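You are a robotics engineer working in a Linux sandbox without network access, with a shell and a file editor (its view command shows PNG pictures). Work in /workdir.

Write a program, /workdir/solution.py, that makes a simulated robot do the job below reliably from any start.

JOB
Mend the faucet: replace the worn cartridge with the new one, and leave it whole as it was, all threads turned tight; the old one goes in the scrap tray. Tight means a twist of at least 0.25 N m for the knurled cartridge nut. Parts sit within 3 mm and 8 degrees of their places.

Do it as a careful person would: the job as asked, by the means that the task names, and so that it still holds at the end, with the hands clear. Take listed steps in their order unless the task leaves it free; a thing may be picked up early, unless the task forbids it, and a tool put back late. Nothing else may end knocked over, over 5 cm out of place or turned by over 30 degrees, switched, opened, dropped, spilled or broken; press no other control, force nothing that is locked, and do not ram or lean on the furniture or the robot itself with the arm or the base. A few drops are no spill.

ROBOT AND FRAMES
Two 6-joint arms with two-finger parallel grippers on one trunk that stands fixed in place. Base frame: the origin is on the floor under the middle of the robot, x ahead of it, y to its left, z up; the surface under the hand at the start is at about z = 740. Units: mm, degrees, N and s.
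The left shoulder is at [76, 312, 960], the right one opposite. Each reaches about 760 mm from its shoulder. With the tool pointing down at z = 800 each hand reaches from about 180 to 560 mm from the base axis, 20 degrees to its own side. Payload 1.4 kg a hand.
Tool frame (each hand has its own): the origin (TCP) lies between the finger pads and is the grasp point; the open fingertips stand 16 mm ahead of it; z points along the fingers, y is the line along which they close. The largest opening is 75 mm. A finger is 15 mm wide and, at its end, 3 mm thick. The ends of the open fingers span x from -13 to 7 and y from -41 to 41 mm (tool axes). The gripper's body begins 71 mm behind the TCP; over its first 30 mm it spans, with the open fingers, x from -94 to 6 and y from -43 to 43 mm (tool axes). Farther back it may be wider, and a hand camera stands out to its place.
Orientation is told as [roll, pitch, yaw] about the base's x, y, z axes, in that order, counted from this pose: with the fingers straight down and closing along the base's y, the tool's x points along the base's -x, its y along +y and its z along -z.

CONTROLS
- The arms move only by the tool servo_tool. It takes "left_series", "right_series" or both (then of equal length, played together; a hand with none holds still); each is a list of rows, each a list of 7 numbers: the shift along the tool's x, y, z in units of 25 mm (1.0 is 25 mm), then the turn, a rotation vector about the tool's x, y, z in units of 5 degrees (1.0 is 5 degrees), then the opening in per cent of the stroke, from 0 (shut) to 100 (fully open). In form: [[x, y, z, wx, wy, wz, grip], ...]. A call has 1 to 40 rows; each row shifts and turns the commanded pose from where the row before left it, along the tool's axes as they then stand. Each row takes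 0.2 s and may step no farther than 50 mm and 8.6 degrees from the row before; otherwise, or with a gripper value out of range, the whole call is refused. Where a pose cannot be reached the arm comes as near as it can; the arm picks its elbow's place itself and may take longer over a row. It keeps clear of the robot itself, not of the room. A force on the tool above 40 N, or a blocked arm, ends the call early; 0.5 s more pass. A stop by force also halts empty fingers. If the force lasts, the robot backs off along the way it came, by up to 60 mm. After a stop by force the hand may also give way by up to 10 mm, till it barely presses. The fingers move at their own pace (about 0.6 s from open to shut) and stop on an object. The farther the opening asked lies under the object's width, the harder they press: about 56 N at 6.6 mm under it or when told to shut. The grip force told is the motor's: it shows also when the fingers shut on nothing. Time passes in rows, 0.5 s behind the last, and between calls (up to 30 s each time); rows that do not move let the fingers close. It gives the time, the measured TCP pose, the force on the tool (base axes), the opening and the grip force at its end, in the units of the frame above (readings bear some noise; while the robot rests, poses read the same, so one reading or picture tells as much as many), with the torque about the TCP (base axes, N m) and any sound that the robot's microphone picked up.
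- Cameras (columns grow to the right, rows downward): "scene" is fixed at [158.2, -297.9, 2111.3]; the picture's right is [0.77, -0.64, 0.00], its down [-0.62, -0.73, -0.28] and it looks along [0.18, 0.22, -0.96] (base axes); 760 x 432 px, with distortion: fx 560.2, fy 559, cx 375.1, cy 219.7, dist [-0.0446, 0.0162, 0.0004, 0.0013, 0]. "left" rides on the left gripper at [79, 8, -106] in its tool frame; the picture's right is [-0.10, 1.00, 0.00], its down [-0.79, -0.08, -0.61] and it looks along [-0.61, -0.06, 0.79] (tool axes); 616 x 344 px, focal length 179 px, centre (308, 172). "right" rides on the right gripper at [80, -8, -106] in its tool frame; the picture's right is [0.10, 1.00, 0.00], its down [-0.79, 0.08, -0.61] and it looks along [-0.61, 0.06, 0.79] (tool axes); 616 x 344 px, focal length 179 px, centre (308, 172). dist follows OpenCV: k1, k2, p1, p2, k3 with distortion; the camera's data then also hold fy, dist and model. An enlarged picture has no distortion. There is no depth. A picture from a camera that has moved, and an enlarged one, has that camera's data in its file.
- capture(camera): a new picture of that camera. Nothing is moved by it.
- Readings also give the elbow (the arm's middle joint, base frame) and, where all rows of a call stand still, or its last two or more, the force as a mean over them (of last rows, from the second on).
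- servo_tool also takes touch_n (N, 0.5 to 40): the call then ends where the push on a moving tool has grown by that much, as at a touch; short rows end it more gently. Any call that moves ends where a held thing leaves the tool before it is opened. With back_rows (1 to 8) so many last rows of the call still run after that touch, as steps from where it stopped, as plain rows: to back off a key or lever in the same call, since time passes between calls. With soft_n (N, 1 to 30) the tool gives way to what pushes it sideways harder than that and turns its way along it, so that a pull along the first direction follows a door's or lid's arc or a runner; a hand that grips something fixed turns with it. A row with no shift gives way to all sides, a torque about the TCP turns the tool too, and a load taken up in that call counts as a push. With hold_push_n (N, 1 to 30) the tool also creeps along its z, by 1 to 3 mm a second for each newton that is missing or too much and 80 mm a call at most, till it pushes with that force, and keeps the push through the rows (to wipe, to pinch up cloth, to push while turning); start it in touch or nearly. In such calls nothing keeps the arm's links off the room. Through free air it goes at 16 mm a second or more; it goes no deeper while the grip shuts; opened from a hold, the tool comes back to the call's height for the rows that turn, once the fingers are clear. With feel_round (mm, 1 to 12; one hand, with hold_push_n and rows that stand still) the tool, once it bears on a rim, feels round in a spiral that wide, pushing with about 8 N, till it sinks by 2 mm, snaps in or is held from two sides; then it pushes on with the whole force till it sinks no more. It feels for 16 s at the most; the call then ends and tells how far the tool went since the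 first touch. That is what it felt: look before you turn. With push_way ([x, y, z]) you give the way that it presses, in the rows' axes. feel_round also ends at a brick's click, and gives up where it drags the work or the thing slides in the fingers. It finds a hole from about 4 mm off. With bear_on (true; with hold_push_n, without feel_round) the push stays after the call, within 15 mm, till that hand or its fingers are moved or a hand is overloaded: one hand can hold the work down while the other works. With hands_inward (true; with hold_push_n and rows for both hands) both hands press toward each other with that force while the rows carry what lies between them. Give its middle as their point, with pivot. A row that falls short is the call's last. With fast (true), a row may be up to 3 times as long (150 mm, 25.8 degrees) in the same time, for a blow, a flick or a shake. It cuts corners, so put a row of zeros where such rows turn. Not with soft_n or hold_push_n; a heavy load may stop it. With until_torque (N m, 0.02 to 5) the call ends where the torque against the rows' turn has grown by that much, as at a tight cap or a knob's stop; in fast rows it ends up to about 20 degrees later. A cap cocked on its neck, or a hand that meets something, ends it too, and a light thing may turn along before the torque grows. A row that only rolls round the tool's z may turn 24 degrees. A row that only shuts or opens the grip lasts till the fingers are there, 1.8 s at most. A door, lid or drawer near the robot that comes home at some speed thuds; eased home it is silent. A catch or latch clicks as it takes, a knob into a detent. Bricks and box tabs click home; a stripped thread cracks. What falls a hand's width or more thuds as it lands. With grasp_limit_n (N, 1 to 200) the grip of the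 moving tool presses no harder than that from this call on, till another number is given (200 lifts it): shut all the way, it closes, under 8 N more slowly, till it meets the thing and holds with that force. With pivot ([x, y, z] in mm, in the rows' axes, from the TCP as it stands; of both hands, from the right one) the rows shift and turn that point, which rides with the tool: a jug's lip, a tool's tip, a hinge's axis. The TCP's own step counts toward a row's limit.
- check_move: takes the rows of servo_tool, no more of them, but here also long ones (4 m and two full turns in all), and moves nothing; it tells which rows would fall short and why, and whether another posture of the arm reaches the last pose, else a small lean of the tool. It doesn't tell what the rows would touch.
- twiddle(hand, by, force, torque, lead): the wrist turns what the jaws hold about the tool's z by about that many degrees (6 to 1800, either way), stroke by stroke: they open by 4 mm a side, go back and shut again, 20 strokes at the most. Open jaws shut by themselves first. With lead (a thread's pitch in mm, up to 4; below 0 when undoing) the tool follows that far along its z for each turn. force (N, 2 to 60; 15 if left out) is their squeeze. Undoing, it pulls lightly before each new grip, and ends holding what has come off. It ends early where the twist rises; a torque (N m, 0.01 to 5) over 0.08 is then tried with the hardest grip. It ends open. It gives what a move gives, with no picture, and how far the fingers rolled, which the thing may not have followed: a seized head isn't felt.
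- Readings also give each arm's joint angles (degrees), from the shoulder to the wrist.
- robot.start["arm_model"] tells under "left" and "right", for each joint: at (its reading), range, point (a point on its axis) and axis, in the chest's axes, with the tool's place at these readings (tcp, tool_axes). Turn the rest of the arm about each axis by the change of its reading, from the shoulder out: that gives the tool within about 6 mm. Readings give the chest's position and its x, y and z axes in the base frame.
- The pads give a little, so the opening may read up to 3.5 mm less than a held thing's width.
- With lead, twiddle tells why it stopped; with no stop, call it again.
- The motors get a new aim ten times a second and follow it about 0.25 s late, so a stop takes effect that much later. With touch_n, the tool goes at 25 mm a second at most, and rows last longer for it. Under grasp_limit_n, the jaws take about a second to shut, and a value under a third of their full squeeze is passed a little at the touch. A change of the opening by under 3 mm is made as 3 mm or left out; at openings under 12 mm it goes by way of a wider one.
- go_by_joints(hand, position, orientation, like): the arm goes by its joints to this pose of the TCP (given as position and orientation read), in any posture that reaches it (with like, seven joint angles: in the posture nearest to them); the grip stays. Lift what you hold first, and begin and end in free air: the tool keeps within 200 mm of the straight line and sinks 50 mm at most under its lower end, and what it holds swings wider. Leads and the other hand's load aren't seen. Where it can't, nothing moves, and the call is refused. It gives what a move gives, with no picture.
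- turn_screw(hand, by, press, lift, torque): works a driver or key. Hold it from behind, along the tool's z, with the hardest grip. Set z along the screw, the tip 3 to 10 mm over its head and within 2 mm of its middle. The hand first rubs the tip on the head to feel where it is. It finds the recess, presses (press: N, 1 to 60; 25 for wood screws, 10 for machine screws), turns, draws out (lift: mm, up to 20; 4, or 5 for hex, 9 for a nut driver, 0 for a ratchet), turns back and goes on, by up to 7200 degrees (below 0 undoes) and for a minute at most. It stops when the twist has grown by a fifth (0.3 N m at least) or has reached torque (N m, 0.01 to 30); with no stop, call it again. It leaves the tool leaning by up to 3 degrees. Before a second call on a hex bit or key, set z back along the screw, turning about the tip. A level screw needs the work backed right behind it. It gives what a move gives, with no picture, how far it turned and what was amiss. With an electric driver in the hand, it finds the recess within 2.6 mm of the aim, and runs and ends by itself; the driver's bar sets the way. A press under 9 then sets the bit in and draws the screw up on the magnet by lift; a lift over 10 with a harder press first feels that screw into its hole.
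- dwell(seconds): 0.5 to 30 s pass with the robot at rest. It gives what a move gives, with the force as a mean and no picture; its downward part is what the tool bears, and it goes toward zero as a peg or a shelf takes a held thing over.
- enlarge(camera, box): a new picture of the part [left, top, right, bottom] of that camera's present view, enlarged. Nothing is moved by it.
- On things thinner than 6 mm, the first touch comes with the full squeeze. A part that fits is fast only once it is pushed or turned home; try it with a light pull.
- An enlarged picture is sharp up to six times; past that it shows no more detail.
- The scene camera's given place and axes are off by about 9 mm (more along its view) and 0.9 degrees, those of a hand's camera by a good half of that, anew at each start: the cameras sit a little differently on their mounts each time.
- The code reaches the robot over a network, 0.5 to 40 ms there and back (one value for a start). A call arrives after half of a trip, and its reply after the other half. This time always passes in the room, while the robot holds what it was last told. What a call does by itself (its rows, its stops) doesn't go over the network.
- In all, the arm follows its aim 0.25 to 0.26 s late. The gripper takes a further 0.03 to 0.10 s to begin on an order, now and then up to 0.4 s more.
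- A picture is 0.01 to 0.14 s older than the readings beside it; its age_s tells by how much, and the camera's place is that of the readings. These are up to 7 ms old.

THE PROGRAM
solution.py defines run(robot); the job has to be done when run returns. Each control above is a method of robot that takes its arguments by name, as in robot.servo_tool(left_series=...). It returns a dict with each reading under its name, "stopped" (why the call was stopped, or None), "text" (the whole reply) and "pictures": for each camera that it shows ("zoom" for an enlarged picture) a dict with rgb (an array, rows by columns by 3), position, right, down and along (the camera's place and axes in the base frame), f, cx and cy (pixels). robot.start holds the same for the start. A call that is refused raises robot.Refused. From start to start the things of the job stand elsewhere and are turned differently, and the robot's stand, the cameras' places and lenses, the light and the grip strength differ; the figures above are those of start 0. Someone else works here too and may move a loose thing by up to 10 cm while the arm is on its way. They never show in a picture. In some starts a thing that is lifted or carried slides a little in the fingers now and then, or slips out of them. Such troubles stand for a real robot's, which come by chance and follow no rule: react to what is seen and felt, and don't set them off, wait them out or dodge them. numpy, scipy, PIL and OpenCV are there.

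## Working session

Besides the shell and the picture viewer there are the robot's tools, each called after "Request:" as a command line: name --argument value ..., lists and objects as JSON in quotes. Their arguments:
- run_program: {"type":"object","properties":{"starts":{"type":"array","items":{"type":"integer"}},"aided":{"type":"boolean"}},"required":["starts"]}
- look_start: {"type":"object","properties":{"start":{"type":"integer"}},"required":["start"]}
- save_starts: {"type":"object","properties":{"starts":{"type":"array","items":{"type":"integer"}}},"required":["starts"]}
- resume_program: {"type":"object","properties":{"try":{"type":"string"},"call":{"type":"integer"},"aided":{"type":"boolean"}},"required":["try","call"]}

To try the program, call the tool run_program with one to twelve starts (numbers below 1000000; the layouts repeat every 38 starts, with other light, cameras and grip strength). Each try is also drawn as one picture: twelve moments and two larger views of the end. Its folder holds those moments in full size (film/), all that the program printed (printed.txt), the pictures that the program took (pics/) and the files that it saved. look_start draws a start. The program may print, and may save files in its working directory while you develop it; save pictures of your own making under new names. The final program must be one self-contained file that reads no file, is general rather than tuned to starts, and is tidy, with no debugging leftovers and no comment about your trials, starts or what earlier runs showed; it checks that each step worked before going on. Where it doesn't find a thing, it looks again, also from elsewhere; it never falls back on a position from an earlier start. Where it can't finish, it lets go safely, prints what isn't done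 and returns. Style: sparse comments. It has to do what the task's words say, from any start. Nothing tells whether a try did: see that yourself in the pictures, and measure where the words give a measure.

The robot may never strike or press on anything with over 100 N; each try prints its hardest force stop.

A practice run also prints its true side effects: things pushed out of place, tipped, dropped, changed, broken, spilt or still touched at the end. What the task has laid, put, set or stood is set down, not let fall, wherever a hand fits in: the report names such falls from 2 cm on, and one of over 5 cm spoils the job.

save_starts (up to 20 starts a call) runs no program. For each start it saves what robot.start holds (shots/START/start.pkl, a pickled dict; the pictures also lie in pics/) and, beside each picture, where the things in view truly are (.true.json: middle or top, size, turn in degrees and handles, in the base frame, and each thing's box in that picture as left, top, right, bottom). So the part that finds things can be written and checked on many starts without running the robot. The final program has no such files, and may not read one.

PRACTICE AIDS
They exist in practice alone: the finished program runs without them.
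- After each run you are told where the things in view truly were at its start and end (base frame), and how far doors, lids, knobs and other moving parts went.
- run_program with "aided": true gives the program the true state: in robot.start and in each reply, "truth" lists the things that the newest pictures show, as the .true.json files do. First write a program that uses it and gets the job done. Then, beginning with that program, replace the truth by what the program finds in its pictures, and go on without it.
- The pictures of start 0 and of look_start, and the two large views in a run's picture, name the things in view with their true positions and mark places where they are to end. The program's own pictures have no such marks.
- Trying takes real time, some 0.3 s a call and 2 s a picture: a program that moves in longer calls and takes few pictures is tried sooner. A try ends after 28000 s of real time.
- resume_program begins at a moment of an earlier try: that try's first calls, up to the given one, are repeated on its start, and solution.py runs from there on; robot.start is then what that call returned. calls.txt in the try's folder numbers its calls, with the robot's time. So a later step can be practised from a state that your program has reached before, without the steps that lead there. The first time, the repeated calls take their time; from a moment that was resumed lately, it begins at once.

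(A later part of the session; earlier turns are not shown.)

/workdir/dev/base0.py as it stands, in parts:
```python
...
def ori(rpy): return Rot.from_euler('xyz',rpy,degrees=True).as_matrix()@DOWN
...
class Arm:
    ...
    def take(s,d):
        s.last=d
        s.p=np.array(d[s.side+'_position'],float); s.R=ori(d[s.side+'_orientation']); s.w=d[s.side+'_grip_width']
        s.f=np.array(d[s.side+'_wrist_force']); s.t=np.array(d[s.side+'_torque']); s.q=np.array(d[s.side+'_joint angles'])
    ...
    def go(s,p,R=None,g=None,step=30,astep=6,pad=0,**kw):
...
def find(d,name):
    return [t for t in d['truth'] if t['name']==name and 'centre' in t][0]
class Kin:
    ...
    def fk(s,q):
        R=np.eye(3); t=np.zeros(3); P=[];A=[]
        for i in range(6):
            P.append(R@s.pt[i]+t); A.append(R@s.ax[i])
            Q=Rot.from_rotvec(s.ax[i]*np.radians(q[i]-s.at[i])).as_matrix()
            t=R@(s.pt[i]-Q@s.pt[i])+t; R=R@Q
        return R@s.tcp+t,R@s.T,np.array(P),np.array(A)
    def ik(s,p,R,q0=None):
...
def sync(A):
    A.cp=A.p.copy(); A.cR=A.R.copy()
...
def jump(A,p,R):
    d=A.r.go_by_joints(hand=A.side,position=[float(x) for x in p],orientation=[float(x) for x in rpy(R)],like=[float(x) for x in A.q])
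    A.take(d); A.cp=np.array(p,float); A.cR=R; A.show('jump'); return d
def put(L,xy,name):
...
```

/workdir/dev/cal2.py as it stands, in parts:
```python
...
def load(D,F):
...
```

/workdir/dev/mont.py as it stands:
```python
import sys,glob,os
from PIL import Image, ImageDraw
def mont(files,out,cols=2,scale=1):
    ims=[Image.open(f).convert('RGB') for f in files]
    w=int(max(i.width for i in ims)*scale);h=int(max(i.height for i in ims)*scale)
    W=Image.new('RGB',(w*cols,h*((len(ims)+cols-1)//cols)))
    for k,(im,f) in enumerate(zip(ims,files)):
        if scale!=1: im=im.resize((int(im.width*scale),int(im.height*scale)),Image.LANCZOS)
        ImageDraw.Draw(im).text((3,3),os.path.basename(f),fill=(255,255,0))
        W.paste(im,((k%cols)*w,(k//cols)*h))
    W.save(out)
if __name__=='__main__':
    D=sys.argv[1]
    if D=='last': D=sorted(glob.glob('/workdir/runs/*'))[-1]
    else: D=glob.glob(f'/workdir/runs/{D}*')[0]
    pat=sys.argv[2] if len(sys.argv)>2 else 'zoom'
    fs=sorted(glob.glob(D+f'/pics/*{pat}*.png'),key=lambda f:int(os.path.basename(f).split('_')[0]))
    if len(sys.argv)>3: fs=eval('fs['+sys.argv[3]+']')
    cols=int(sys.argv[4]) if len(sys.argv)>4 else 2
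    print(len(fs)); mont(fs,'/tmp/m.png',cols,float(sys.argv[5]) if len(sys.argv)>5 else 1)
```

View /tmp/m.png

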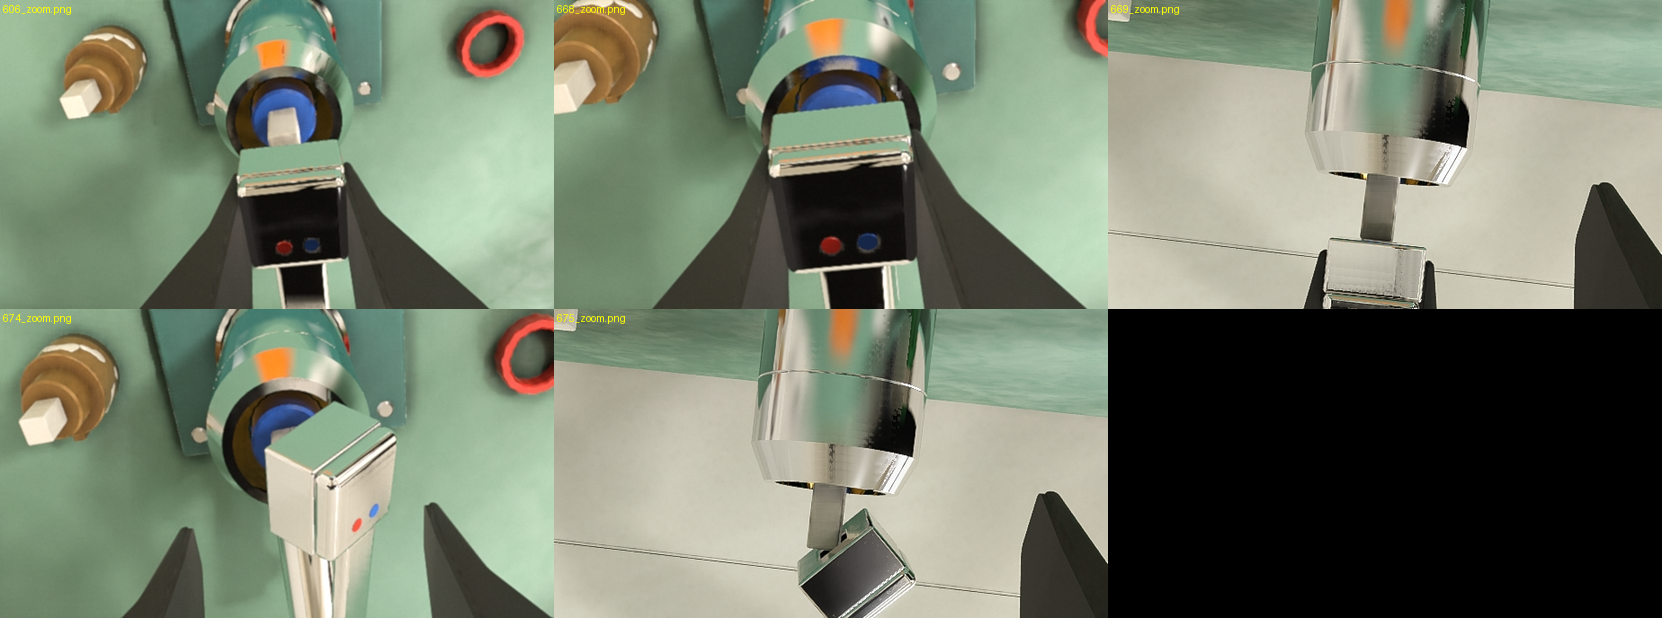

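```bash
cd /workdir && grep enlarge runs/024_start5/calls.txt | tail -7; cat > /tmp/run.py <<'E'
def run(robot):
    L=Arm(robot,'left'); Rr=Arm(robot,'right'); L.quiet=1; Rr.quiet=1
    F=np.array([425,230,0.]); N='faucet lever'
    def sh(d,tag):
        t=find(d,N); print(tag,d['time_s'],t['centre'],t['foot_top_z'][0],t['yaw'],t['tilt'],L.p,L.f[2],d['stopped'])
    R0=ori([0,0,90])
    for off in ((0,0),(-2,0),(2,0),(0,2.5),(0,-1.5),(1.5,2),(-1.5,-1)):
        L.go(L.cp+[0,0,35])
        jump(L,F+[0,-3,925],R0); L.go(L.cp*[1,1,0]+[0,0,906])
        for i in range(3):
            d=L.go(L.cp+[0,0,-3]); t=find(d,N); e=F[:2]+[0,36.5]+off-np.array(t['centre'][:2])
            if i<2: L.go(L.cp+[*e*0.9,0])
        sh(d,str(off))
        d=robot.servo_tool(left_series=[[0,0,0,0,0,0,0]]*10,hold_push_n=8,feel_round=4); L.take(d); sh(d,'   '); 
        print('     ',[l for l in d['text'].split('\n') if not l.startswith(('time_s','left','right','chest','stops so'))])
        sync(L)
E
cat dev/base0.py /tmp/run.py | sed "s/A.show('jump'); //" > solution.py
```

```text
519 630.4 s enlarge
531 641.5 s enlarge
536 647.1 s enlarge
597 699.3 s enlarge
598 699.3 s enlarge
602 703.2 s enlarge
603 703.2 s enlarge
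```

Request:
resume_program --try "024_start5" --call 536 --aided true

```text
start 5: the program ran to its end; ended at 792 s after 63 calls; force stops 0; side effects: mixer lever is still touched; picture: runs/025_start5/film.png
truly, at the start (base frame, mm): new cartridge middle [315.0, 111.0, 778.0], turned 149.0 degrees; heat limit ring middle [425.0, 230.0, 848.0], turned -180.0 degrees; faucet lever middle [425.0, 266.0, 872.0], turned -180.0 degrees; faucet dome middle [425.0, 230.0, 842.0], turned -180.0 degrees; scrap tray top [453.0, -28.0, 744.0], turned -166.0 degrees; bleach cup middle [180.0, 240.0, 756.0], turned -82.0 degrees; scrap tray middle [453.0, -28.0, 751.0], turned -166.0 degrees; cup cover middle [240.0, 40.0, 749.0], turned -86.0 degrees
truly, at the end (base frame, mm): new cartridge middle [425.0, 231.0, 840.0], turned -177.0 degrees; heat limit ring middle [310.0, 248.0, 745.0], turned 178.0 degrees; faucet lever middle [424.0, 265.0, 884.0], turned -180.0 degrees; knurled cartridge nut middle [425.0, 230.0, 835.0], turned 126.0 degrees; faucet dome middle [425.0, 230.0, 842.0], turned 180.0 degrees; worn cartridge middle [519.0, 229.0, 778.0], turned -179.0 degrees; scrap tray top [453.0, -28.0, 744.0], turned -166.0 degrees; scrap tray middle [453.0, -28.0, 751.0], turned -166.0 degrees; cup cover middle [240.0, 40.0, 749.0], turned -86.0 degrees; bleach cup middle [180.0, 240.0, 756.0], turned -82.0 degrees; leaflet middle [796.0, 102.0, 873.0], turned -74.0 degrees
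(0, 0) 653.2 [425.0, 266.0, 894.0] 882.0 179.0 1 [425.9 226.4 901.8] 0.9 None
    661.1 [426.0, 265.0, 874.0] 862.0 179.0 1 [426.4 226.2 882.2] -0.5 stopped in row 10 (left hand): it sank and bears again, or is held from two sides; the commanded pose is now the measured one
      ['the left tool went since the first touch: [0.9, -0.5, -16.0]', 'stopped in row 10 (left hand): it sank and bears again, or is held from two sides; the commanded pose is now the measured one']
(-2, 0) 667.1 [423.0, 265.0, 892.0] 879.0 179.0 1 [424.1 227.9 899.8] 0.6 None
    673.7 [426.0, 265.0, 883.0] 871.0 179.0 1 [426.2 226.2 891.2] 0.2 stopped in row 10 (left hand): it sank and bears again, or is held from two sides; the commanded pose is now the measured one
      ['the left tool went since the first touch: [1.3, -0.1, -7.0]', 'stopped in row 10 (left hand): it sank and bears again, or is held from two sides; the commanded pose is now the measured one']
(2, 0) 679.8 [427.0, 266.0, 893.0] 881.0 179.0 1 [427.6 227.1 901.2] 1.2 None
    697.4 [429.0, 264.0, 889.0] 875.0 178.0 4 [428.6 228.8 897.9] 8.7 None
      ['the left tool went since the first touch: [0.0, -0.7, 0.6]']
(0, 2.5) 703.5 [425.0, 267.0, 894.0] 882.0 178.0 0 [425.6 230.1 902.2] 1.0 None
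    721.0 [427.0, 266.0, 889.0] 875.0 178.0 4 [426.6 229.9 897.4] 9.3 None
      ['the left tool went since the first touch: [0.1, -0.8, 0.2]']
(0, -1.5) 727.2 [425.0, 265.0, 894.0] 882.0 178.0 1 [425.8 225.9 902.3] 0.4 None
    744.7 [426.0, 264.0, 890.0] 877.0 178.0 3 [425.8 226.9 897.4] 8.6 None
      ['the left tool went since the first touch: [0.0, -0.7, 0.3]']
(1.5, 2) 750.8 [426.0, 268.0, 893.0] 881.0 178.0 1 [427.4 230.8 901.3] 1.5 None
    768.1 [428.0, 268.0, 889.0] 873.0 177.0 5 [427.6 232.3 897.6] 7.3 None
      ['the left tool went since the first touch: [-0.1, -0.1, 0.6]']
(-1.5, -1) 774.3 [424.0, 265.0, 893.0] 881.0 178.0 1 [424.6 226.5 900.8] 1.1 None
    791.6 [424.0, 265.0, 884.0] 870.0 -180.0 5 [424.5 225.3 891.1] 8.6 None
      ['the left tool went since the first touch: [0.3, -0.4, -6.2]']
```

```bash
cd /workdir && head -9 runs/025_start5/printed.txt
```

```text
(0, 0) 653.2 [425.0, 266.0, 894.0] 882.0 179.0 1 [425.9 226.4 901.8] 0.9 None
    661.1 [426.0, 265.0, 874.0] 862.0 179.0 1 [426.4 226.2 882.2] -0.5 stopped in row 10 (left hand): it sank and bears again, or is held from two sides; the commanded pose is now the measured one
      ['the left tool went since the first touch: [0.9, -0.5, -16.0]', 'stopped in row 10 (left hand): it sank and bears again, or is held from two sides; the commanded pose is now the measured one']
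(-2, 0) 667.1 [423.0, 265.0, 892.0] 879.0 179.0 1 [424.1 227.9 899.8] 0.6 None
    673.7 [426.0, 265.0, 883.0] 871.0 179.0 1 [426.2 226.2 891.2] 0.2 stopped in row 10 (left hand): it sank and bears again, or is held from two sides; the commanded pose is now the measured one
      ['the left tool went since the first touch: [1.3, -0.1, -7.0]', 'stopped in row 10 (left hand): it sank and bears again, or is held from two sides; the commanded pose is now the measured one']
(2, 0) 679.8 [427.0, 266.0, 893.0] 881.0 179.0 1 [427.6 227.1 901.2] 1.2 None
    697.4 [429.0, 264.0, 889.0] 875.0 178.0 4 [428.6 228.8 897.9] 8.7 None
      ['the left tool went since the first touch: [0.0, -0.7, 0.6]']
```

```bash
cd /workdir && cat > /tmp/run.py <<'E'
def tilt(yaw,t): return ori([0,0,yaw])@Rot.from_euler('y',t,degrees=True).as_matrix()
def run(robot):
    L=Arm(robot,'left'); L.quiet=1
    rng=np.random.default_rng(1); log=[]
    for P,R in (([440,330,930],tilt(80,0)),([480,260,940],tilt(0,-15)),([330,400,830],tilt(-30,-10))):
        jump(L,P,R); log.append(('j',L.cp,L.cR,L.p,L.R,L.q,L.f))
        for i in range(45):
            s=rng.choice([2,5,12]); 
            if i%3==0: v=rng.normal(size=3)*s; w=rng.normal(size=3)*s/6
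            pull=(np.array(P)-L.cp)*0.2
            L.go(L.cp+v*0.6+pull,Rot.from_rotvec(w*0.6+0.2*Rot.from_matrix(R@L.cR.T).as_rotvec(degrees=True),degrees=True).as_matrix()@L.cR,step=4)
            log.append(('s',L.cp,L.cR,L.p,L.R,L.q,L.f))
        d=robot.dwell(seconds=3); L.take(d); log.append(('d',L.cp,L.cR,L.p,L.R,L.q,L.f))
    pickle.dump(({k:v for k,v in robot.start.items() if k!='pictures'},log),open('fr.pkl','wb'))
E
cat dev/base0.py /tmp/run.py | sed "s/A.show('jump'); //" > solution.py
```

```text
(no output)
```

Request:
run_program --starts '[0,6]' --aided true

```text
start 0: the program ran to its end; ended at 137 s after 141 calls; force stops 0; side effects: none; picture: runs/026_start0/film.png
truly, at the start (base frame, mm): new cartridge middle [510.0, -74.0, 778.0], turned -29.0 degrees; heat limit ring middle [525.0, 130.0, 848.0], turned -180.0 degrees; faucet lever middle [525.0, 166.0, 872.0], turned -180.0 degrees; faucet dome middle [525.0, 130.0, 842.0], turned -180.0 degrees; scrap tray top [484.0, -247.0, 744.0], turned 50.0 degrees; cup cover middle [340.0, -60.0, 749.0], turned -86.0 degrees; bleach cup middle [280.0, 140.0, 756.0], turned -82.0 degrees; scrap tray middle [484.0, -247.0, 751.0], turned 50.0 degrees
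truly, at the end (base frame, mm): new cartridge middle [510.0, -74.0, 778.0], turned -29.0 degrees; heat limit ring middle [525.0, 130.0, 848.0], turned -180.0 degrees; faucet lever middle [525.0, 166.0, 872.0], turned -180.0 degrees; faucet dome middle [525.0, 130.0, 842.0], turned -180.0 degrees; scrap tray top [484.0, -247.0, 744.0], turned 50.0 degrees; bleach cup middle [280.0, 140.0, 756.0], turned -82.0 degrees; cup cover middle [340.0, -60.0, 749.0], turned -86.0 degrees; scrap tray middle [484.0, -247.0, 751.0], turned 50.0 degrees

start 6: the program ran to its end; ended at 136 s after 141 calls; force stops 0; side effects: none; picture: runs/026_start6/film.png
truly, at the start (base frame, mm): new cartridge middle [540.0, -92.0, 778.0], turned -47.0 degrees; heat limit ring middle [425.0, 230.0, 848.0], turned -180.0 degrees; faucet lever middle [425.0, 266.0, 872.0], turned -180.0 degrees; faucet dome middle [425.0, 230.0, 842.0], turned -180.0 degrees; scrap tray top [478.0, 67.0, 744.0], turned 72.0 degrees; bleach cup middle [180.0, 240.0, 756.0], turned -82.0 degrees; cup cover middle [240.0, 40.0, 749.0], turned -86.0 degrees; scrap tray middle [478.0, 67.0, 751.0], turned 72.0 degrees
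truly, at the end (base frame, mm): new cartridge middle [540.0, -92.0, 778.0], turned -47.0 degrees; heat limit ring middle [425.0, 230.0, 848.0], turned -179.0 degrees; faucet lever middle [425.0, 266.0, 872.0], turned -180.0 degrees; faucet dome middle [425.0, 230.0, 842.0], turned -180.0 degrees; scrap tray top [478.0, 67.0, 744.0], turned 72.0 degrees; bleach cup middle [180.0, 240.0, 756.0], turned -82.0 degrees; scrap tray middle [478.0, 67.0, 751.0], turned 72.0 degrees; cup cover middle [240.0, 40.0, 749.0], turned -86.0 degrees
```

```bash
cd /workdir && cat > /tmp/fr.py <<'E'
import sys,pickle; sys.path.insert(0,'dev')
from base0 import *
import cv2
out=[]
for s in (0,6):
    st,log=pickle.load(open(f'runs/026_start{s}/fr.pkl','rb'))
    K=Kin(st,'left')
    if s==0: print(K.at,K.rng,K.pt,K.ax,K.tcp,sep='\n')
    QC=[];Q=[];QR=[]
    for tag,cp,cR,p,R,q,f in log:
        q=q[[0,1,3,4,5,6]]
        QC.append(K.ik(cp,cR,q)); Q.append(K.ik(p,R,q)); QR.append(q)
    QC,Q,QR=map(np.array,(QC,Q,QR))
    print('ik-vs-read',(Q-QR).mean(0),(Q-QR).std(0))
    for i,l in enumerate(log):
        if l[0]=='d': print('dwell',Q[i]-Q[i-1])
    W=np.full((6*150,1400,3),255,np.uint8)
    for j in range(6):
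        o=QC[:,j]-Q[:,j]; dq=np.r_[0,np.diff(Q[:,j])]
        y0=j*150+75; cv2.line(W,(0,y0),(1400,y0),(200,200,200))
        for k in (-1,1): cv2.line(W,(0,y0+50*k),(1400,y0+50*k),(230,230,230))
        for i in range(len(o)):
            c=(0,0,255) if dq[i]>0.08 else (255,0,0) if dq[i]<-0.08 else (0,160,0)
            cv2.circle(W,(10+i*9,int(y0-50*o[i])),3,c,-1)
        print(j,'up',o[dq>0.08].mean().round(2),o[dq>0.08].std().round(2),'dn',o[dq<-0.08].mean().round(2),o[dq<-0.08].std().round(2))
    out.append(W)
cv2.imwrite('/tmp/m.png',np.vstack(out))
E
python3 /tmp/fr.py
```

```text
[-38.25   4.64  92.15  82.75  90.62 -38.18]
[[-148.  173.]
 [ -88.  118.]
 [   2.  175.]
 [ -88.   88.]
 [   2.  178.]
 [-118.  118.]]
[[  60.   300.2  919.3]
 [  75.7  312.6  960.2]
 [  92.5  325.8 1223.3]
 [ 289.1  480.8 1253.9]
 [ 320.6  505.7 1180.3]
 [ 289.6  481.7 1144.6]]
[[ 0.    0.   -1.  ]
 [-0.62  0.79  0.  ]
 [-0.62  0.79  0.  ]
 [-0.62  0.79  0.  ]
 [ 0.79  0.62  0.01]
 [ 0.   -0.01  1.  ]]
[ 245.5  483.4 1013.7]
ik-vs-read [ 0.03  0.01  0.05 -0.05 -0.    0.03] [0.03 0.05 0.07 0.06 0.04 0.04]
dwell [-0.02  0.   -0.01 -0.09 -0.03 -0.02]
dwell [-0.    0.07 -0.12  0.05 -0.   -0.  ]
dwell [ 0.01 -0.07  0.07 -0.14 -0.    0.03]
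0 up 0.21 0.15 dn -0.21 0.14
1 up 0.59 0.22 dn -0.79 0.29
2 up 0.58 0.25 dn -0.58 0.28
3 up 0.33 0.28 dn -0.42 0.29
4 up 0.25 0.24 dn -0.29 0.24
5 up 0.31 0.17 dn -0.32 0.22
ik-vs-read [ 0.01 -0.   -0.02  0.01 -0.    0.01] [0.04 0.05 0.06 0.06 0.04 0.05]
dwell [ 0.    0.02 -0.05  0.03 -0.    0.  ]
dwell [ 0.04  0.05 -0.13  0.08  0.05 -0.16]
dwell [-0.03  0.04 -0.07  0.04 -0.   -0.03]
0 up 0.18 0.14 dn -0.19 0.13
1 up 0.59 0.27 dn -0.69 0.43
2 up 0.51 0.25 dn -0.61 0.34
3 up 0.42 0.32 dn -0.42 0.38
4 up 0.27 0.18 dn -0.24 0.28
5 up 0.22 0.21 dn -0.29 0.2
```

View /tmp/m.png

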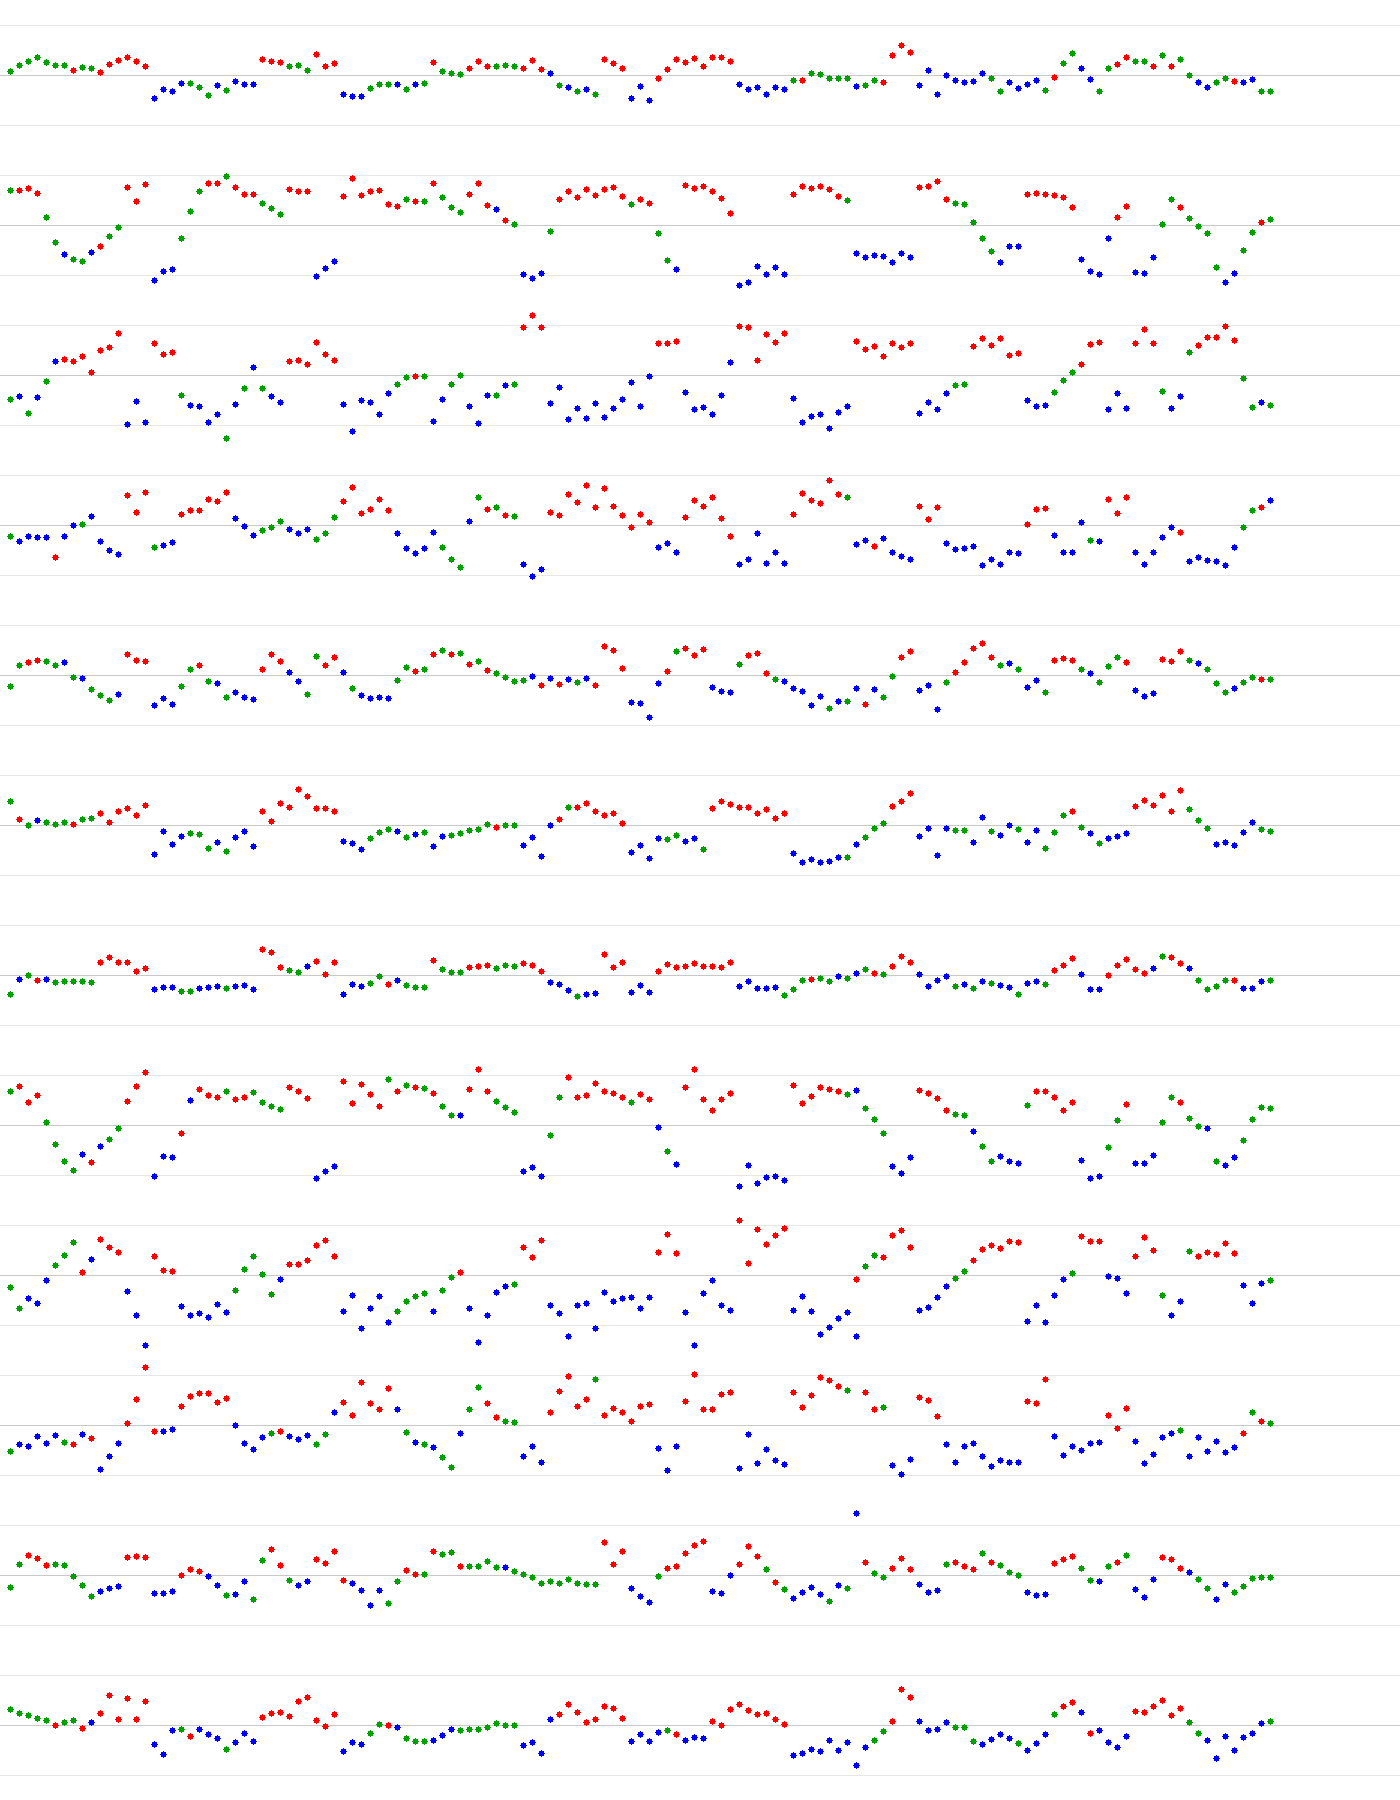

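```bash
cd /workdir && cat > /tmp/fr2.py <<'E'
import sys,pickle; sys.path.insert(0,'dev')
from base0 import *
from scipy.optimize import least_squares
for s in (0,6):
    st,log=pickle.load(open(f'runs/026_start{s}/fr.pkl','rb'))
    K=Kin(st,'left')
    QC=[];Q=[]
    for tag,cp,cR,p,R,q,f in log:
        q=q[[0,1,3,4,5,6]]
        QC.append(K.ik(cp,cR,q)); Q.append(K.ik(p,R,q))
    QC,Q=map(np.array,(QC,Q))
    Js=[]
    for q in Q:
        pp,RR,P,A=K.fk(q); Js.append(np.vstack([np.cross(A,pp-P).T*np.pi/180,A.T]))
    Js=np.array(Js)
    for seg in range(3):
        idx=np.arange(seg*47+1,seg*47+46)
        def res(x):
            pr=np.clip(Q[idx-1],QC[idx]-x[:6],QC[idx]+x[6:])
            return np.einsum('nij,nj->ni',Js[idx],pr-Q[idx])
        r=least_squares(lambda x:(res(x)*[1,1,1,2,2,2]).ravel(),np.r_[.2,.6,.6,.3,.3,.3,.2,.6,.6,.3,.3,.3],loss='soft_l1')
        print(s,seg,r.x,'rms',res(r.x).std(0))
        if seg==0 and s==0:
            e=res(r.x)
            for i in idx[:45]: print(log[i][1]-log[i-1][1],log[i][3]-log[i-1][3],log[i][1]-log[i][3],e[i-1])
E
python3 /tmp/fr2.py
```

```text
0 0 [0.24 0.57 0.43 0.23 0.23 0.29 0.28 0.9  0.52 0.31 0.43 0.32] rms [0.57 0.57 0.56 0.08 0.15 0.12]
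[ 2.46  0.99 -3.91] [ 2.7  0.5 -3.3] [ 3.06 -0.11 -2.81] [-0.46  0.01 -1.13 -0.07  0.17 -0.15]
[ 1.97  0.79 -3.13] [ 1.   1.  -4.2] [ 4.04 -0.32 -1.74] [ 0.72  0.01 -0.02  0.02 -0.01 -0.06]
[ 1.58  0.63 -2.5 ] [ 2.8  1.4 -1.8] [ 2.81 -1.08 -2.44] [-0.41 -0.76 -0.71  0.02  0.19  0.08]
[-0.11  0.4   1.99] [1.1 0.  0.2] [ 1.61 -0.68 -0.65] [-0.15 -0.03 -0.28  0.01  0.09 -0.03]
[-0.09  0.32  1.59] [-0.1  0.   0.2] [ 1.62 -0.36  0.75] [ 0.77  0.13 -0.25  0.01 -0.26 -0.  ]
[-0.07  0.26  1.28] [ 1.6  0.4 -0.2] [-0.05 -0.51  2.22] [ 0.21 -0.06 -0.23  0.07  0.07  0.01]
[-1.1  -1.03 -0.  ] [-0.5 -0.6 -1.1] [-0.65 -0.94  3.32] [-0.07  0.49  0.59 -0.04  0.02 -0.  ]
[-0.88 -0.82 -0.  ] [-0.5 -0.3  0.1] [-1.04 -1.46  3.22] [ 0.35  0.27 -0.24  0.19 -0.   -0.  ]
[-0.71 -0.66 -0.  ] [-1.5 -0.3 -0.3] [-0.24 -1.82  3.52] [ 1.09  0.22 -0.07 -0.03 -0.01 -0.  ]
[ 2.41 -8.31 -4.73] [ 2.4 -8.5 -2.1] [-0.23 -1.63  0.89] [-0.28  1.36  0.24  0.02 -0.04  0.13]
[ 1.93 -6.65 -3.78] [ 1.7 -5.3 -2.3] [-0.01 -2.98 -0.6 ] [ 0.08  0.03 -0.51 -0.07 -0.09 -0.21]
[ 1.54 -5.32 -3.03] [ 2.5 -4.9 -0.7] [-0.96 -3.4  -2.93] [-0.71 -0.36 -1.7   0.02  0.11 -0.09]
[4.57 0.54 2.11] [ 1.8 -1.8  0.1] [ 1.8  -1.05 -0.91] [ 0.55 -0.17  0.7   0.17  0.11 -0.08]
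[3.65 0.43 1.69] [4.3 0.3 1.8] [ 1.16 -0.92 -1.02] [-0.07 -0.01  0.63  0.07 -0.08 -0.13]
[2.92 0.35 1.35] [ 2.8 -0.3  1.7] [ 1.28 -0.27 -1.37] [0.06 0.65 0.29 0.   0.23 0.18]
[-8.96  4.12  2.54] [-7.1  2.3 -3.7] [-0.58  1.55  4.87] [-0.41  0.88  0.58 -0.15 -0.16 -0.06]
[-7.17  3.29  2.03] [-8.2  4.1  2.5] [0.45 0.74 4.4 ] [ 0.68  0.12  0.22 -0.   -0.16  0.2 ]
[-5.73  2.63  1.63] [-5.   2.9  2. ] [-0.28  0.47  4.03] [-0.01 -0.12 -0.08 -0.16 -0.02 -0.01]
[ 0.64  1.71 -0.54] [-0.7  1.5 -0.1] [1.06 0.69 3.58] [-0.09 -0.94  0.15 -0.06 -0.02 -0.02]
[ 0.51  1.37 -0.44] [0.3 0.3 2.3] [1.27 1.76 0.85] [ 0.28 -0.2   0.48  0.01 -0.06 -0.  ]
[ 0.41  1.1  -0.35] [0.7 0.4 2.1] [ 0.99  2.45 -1.6 ] [ 0.18  0.21 -0.09 -0.04  0.04 -0.  ]
[0.92 0.17 2.29] [ 0.6 -0.1  1.8] [ 1.31  2.72 -1.1 ] [ 0.49  1.04  0.16 -0.02  0.12 -0.01]
[0.74 0.13 1.84] [1.1 1.7 2.4] [ 0.94  1.15 -1.67] [ 0.01  0.2  -0.58  0.18  0.25 -0.1 ]
[0.59 0.11 1.47] [-0.7  0.   0.2] [ 2.23  1.26 -0.4 ] [ 1.3   0.28  0.69 -0.08  0.07 -0.18]
[-0.24  1.51 -2.83] [ 0.3  2.5 -1.2] [ 1.69  0.27 -2.03] [-0.05 -0.72 -0.91  0.04  0.21 -0.07]
[-0.2   1.2  -2.26] [ 0.4  1.3 -1.9] [ 1.09  0.17 -2.39] [-0.63 -0.83  0.12 -0.07  0.24  0.1 ]
[-0.16  0.96 -1.81] [ 1.2  1.2 -0.1] [-0.26 -0.06 -4.1 ] [-0.92 -0.87 -0.63 -0.1   0.22 -0.19]
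[ 1.99 -4.99  2.26] [ 0.  -3.5 -0.1] [ 1.73 -1.56 -1.73] [ 0.34 -0.78  0.02 -0.11 -0.04 -0.1 ]
[ 1.59 -3.99  1.81] [ 1.4 -5.3  0.7] [ 1.92 -0.25 -0.62] [-0.38  0.4  -0.73  0.17  0.08 -0.26]
[ 1.27 -3.2   1.45] [ 0.8 -2.8  0.1] [ 2.4  -0.65  0.72] [ 0.27  0.05  0.23  0.04 -0.05  0.14]
[  5.19  -0.1  -10.27] [ 8.7  0.5 -3.8] [-1.11 -1.24 -5.75] [-0.33  0.46 -0.3   0.11  0.22  0.07]
[ 4.15 -0.08 -8.22] [ 3.6  0.6 -8.5] [-0.56 -1.92 -5.47] [ 0.27 -0.24 -0.06  0.05  0.11  0.35]
[ 3.32 -0.06 -6.58] [ 3.4  0.  -7. ] [-0.64 -1.98 -5.04] [ 0.23  0.29  0.3  -0.06  0.09  0.34]
[-15.53  -6.17  11.77] [-15.3  -6.3   3.2] [-0.87 -1.85  3.53] [-0.81 -0.82 -0.21  0.13  0.07 -0.13]
[-12.43  -4.93   9.42] [-12.8  -6.1   9.6] [-0.5  -0.69  3.35] [ 0.37  0.38 -0.19 -0.04 -0.05  0.1 ]
[-9.94 -3.95  7.53] [-8.9 -4.   8. ] [-1.54 -0.63  2.88] [ 0.56  0.53 -0.51  0.12  0.04  0.01]
[ 4.84  5.75 -0.45] [3.  2.4 3.3] [ 0.3   2.72 -0.87] [-0.68  1.    0.24  0.12  0.17  0.1 ]
[ 3.87  4.6  -0.36] [ 2.7  5.1 -0.7] [ 1.47  2.22 -0.53] [ 0.47  1.    0.5  -0.04  0.27  0.1 ]
[ 3.1   3.68 -0.29] [3.7 4.1 0.3] [ 0.87  1.81 -1.12] [-0.16  1.06 -0.16  0.02  0.02 -0.01]
[ 1.53 -1.64  0.88] [ 1.5 -0.4  1.2] [ 0.89  0.57 -1.44] [-0.14 -0.19 -0.46 -0.06  0.13  0.04]
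[ 1.22 -1.31  0.71] [ 0.9 -0.9 -0.2] [ 1.21  0.16 -0.53] [ 0.03 -0.06  0.45 -0.05  0.13 -0.01]
[ 0.98 -1.05  0.56] [ 1.8 -0.8  0.6] [ 0.39 -0.09 -0.57] [-0.87  0.09  0.44 -0.05  0.04 -0.  ]
[ 1.14  2.39 -2.36] [ 0.3  1.1 -1.4] [ 1.23  1.2  -1.53] [-0.33 -0.7   1.19 -0.02 -0.06  0.06]
[ 0.91  1.91 -1.89] [ 0.5  0.5 -0.2] [ 1.64  2.61 -3.22] [ 0.82 -0.01  0.11 -0.03 -0.2   0.04]
[ 0.73  1.53 -1.51] [ 0.3  2.3 -1.8] [ 2.08  1.84 -2.93] [ 1.79 -0.8   1.08 -0.08 -0.48  0.06]
0 1 [0.22 0.57 0.78 0.3  0.37 0.27 0.31 0.96 0.52 0.65 0.45 0.53] rms [0.44 0.55 0.74 0.12 0.12 0.14]
0 2 [0.41 0.6  0.57 0.3  0.4  0.51 0.18 0.74 0.59 0.51 0.29 0.22] rms [0.56 0.48 0.55 0.12 0.14 0.12]
6 0 [0.27 0.56 0.44 0.33 0.47 0.28 0.24 0.89 0.55 0.39 0.33 0.31] rms [0.52 0.58 0.72 0.14 0.16 0.14]
6 1 [0.15 0.63 0.65 0.52 0.27 0.17 0.3  1.   0.68 0.61 0.35 0.41] rms [0.59 0.52 0.55 0.13 0.13 0.12]
6 2 [0.22 0.38 0.42 0.37 0.22 0.32 0.21 0.63 0.41 0.42 0.33 0.31] rms [0.85 0.52 0.6  0.1  0.17 0.14]
```

```bash
cd /workdir && python3 - <<'E'
import sys,glob,os,json
sys.path.insert(0,'dev')
from mont import mont
fs=[]
for r in ('006','007'):
    D=glob.glob(f'runs/{r}*')[0]
    f=sorted(glob.glob(D+'/pics/*.png'),key=lambda f:int(os.path.basename(f).split('_')[0]))
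    fs+=[x for x in f if 'zoom' in x or '000_left' in x and r=='006']
print(len(fs),fs)
mont(fs,'/tmp/m.png',3,0.9)
print(open(fs[1].replace('.png','.json')).read())
E
```

```text
11 ['runs/006_start5/pics/000_left.png', 'runs/006_start5/pics/003_zoom.png', 'runs/006_start5/pics/006_zoom.png', 'runs/006_start5/pics/008_zoom.png', 'runs/006_start5/pics/013_zoom.png', 'runs/006_start5/pics/014_zoom.png', 'runs/006_start5/pics/016_zoom.png', 'runs/007_start5/pics/005_zoom.png', 'runs/007_start5/pics/006_zoom.png', 'runs/007_start5/pics/008_zoom.png', 'runs/007_start5/pics/011_zoom.png']
{"position": [319.0, 70.7, 968.9], "right": [0.1007, 0.9949, -0.0054], "down": [0.7828, -0.0757, 0.6175], "along": [0.614, -0.0664, -0.7865], "f": 707.1, "cx": 308.0, "cy": 126.6, "age_s": 0.032}
```

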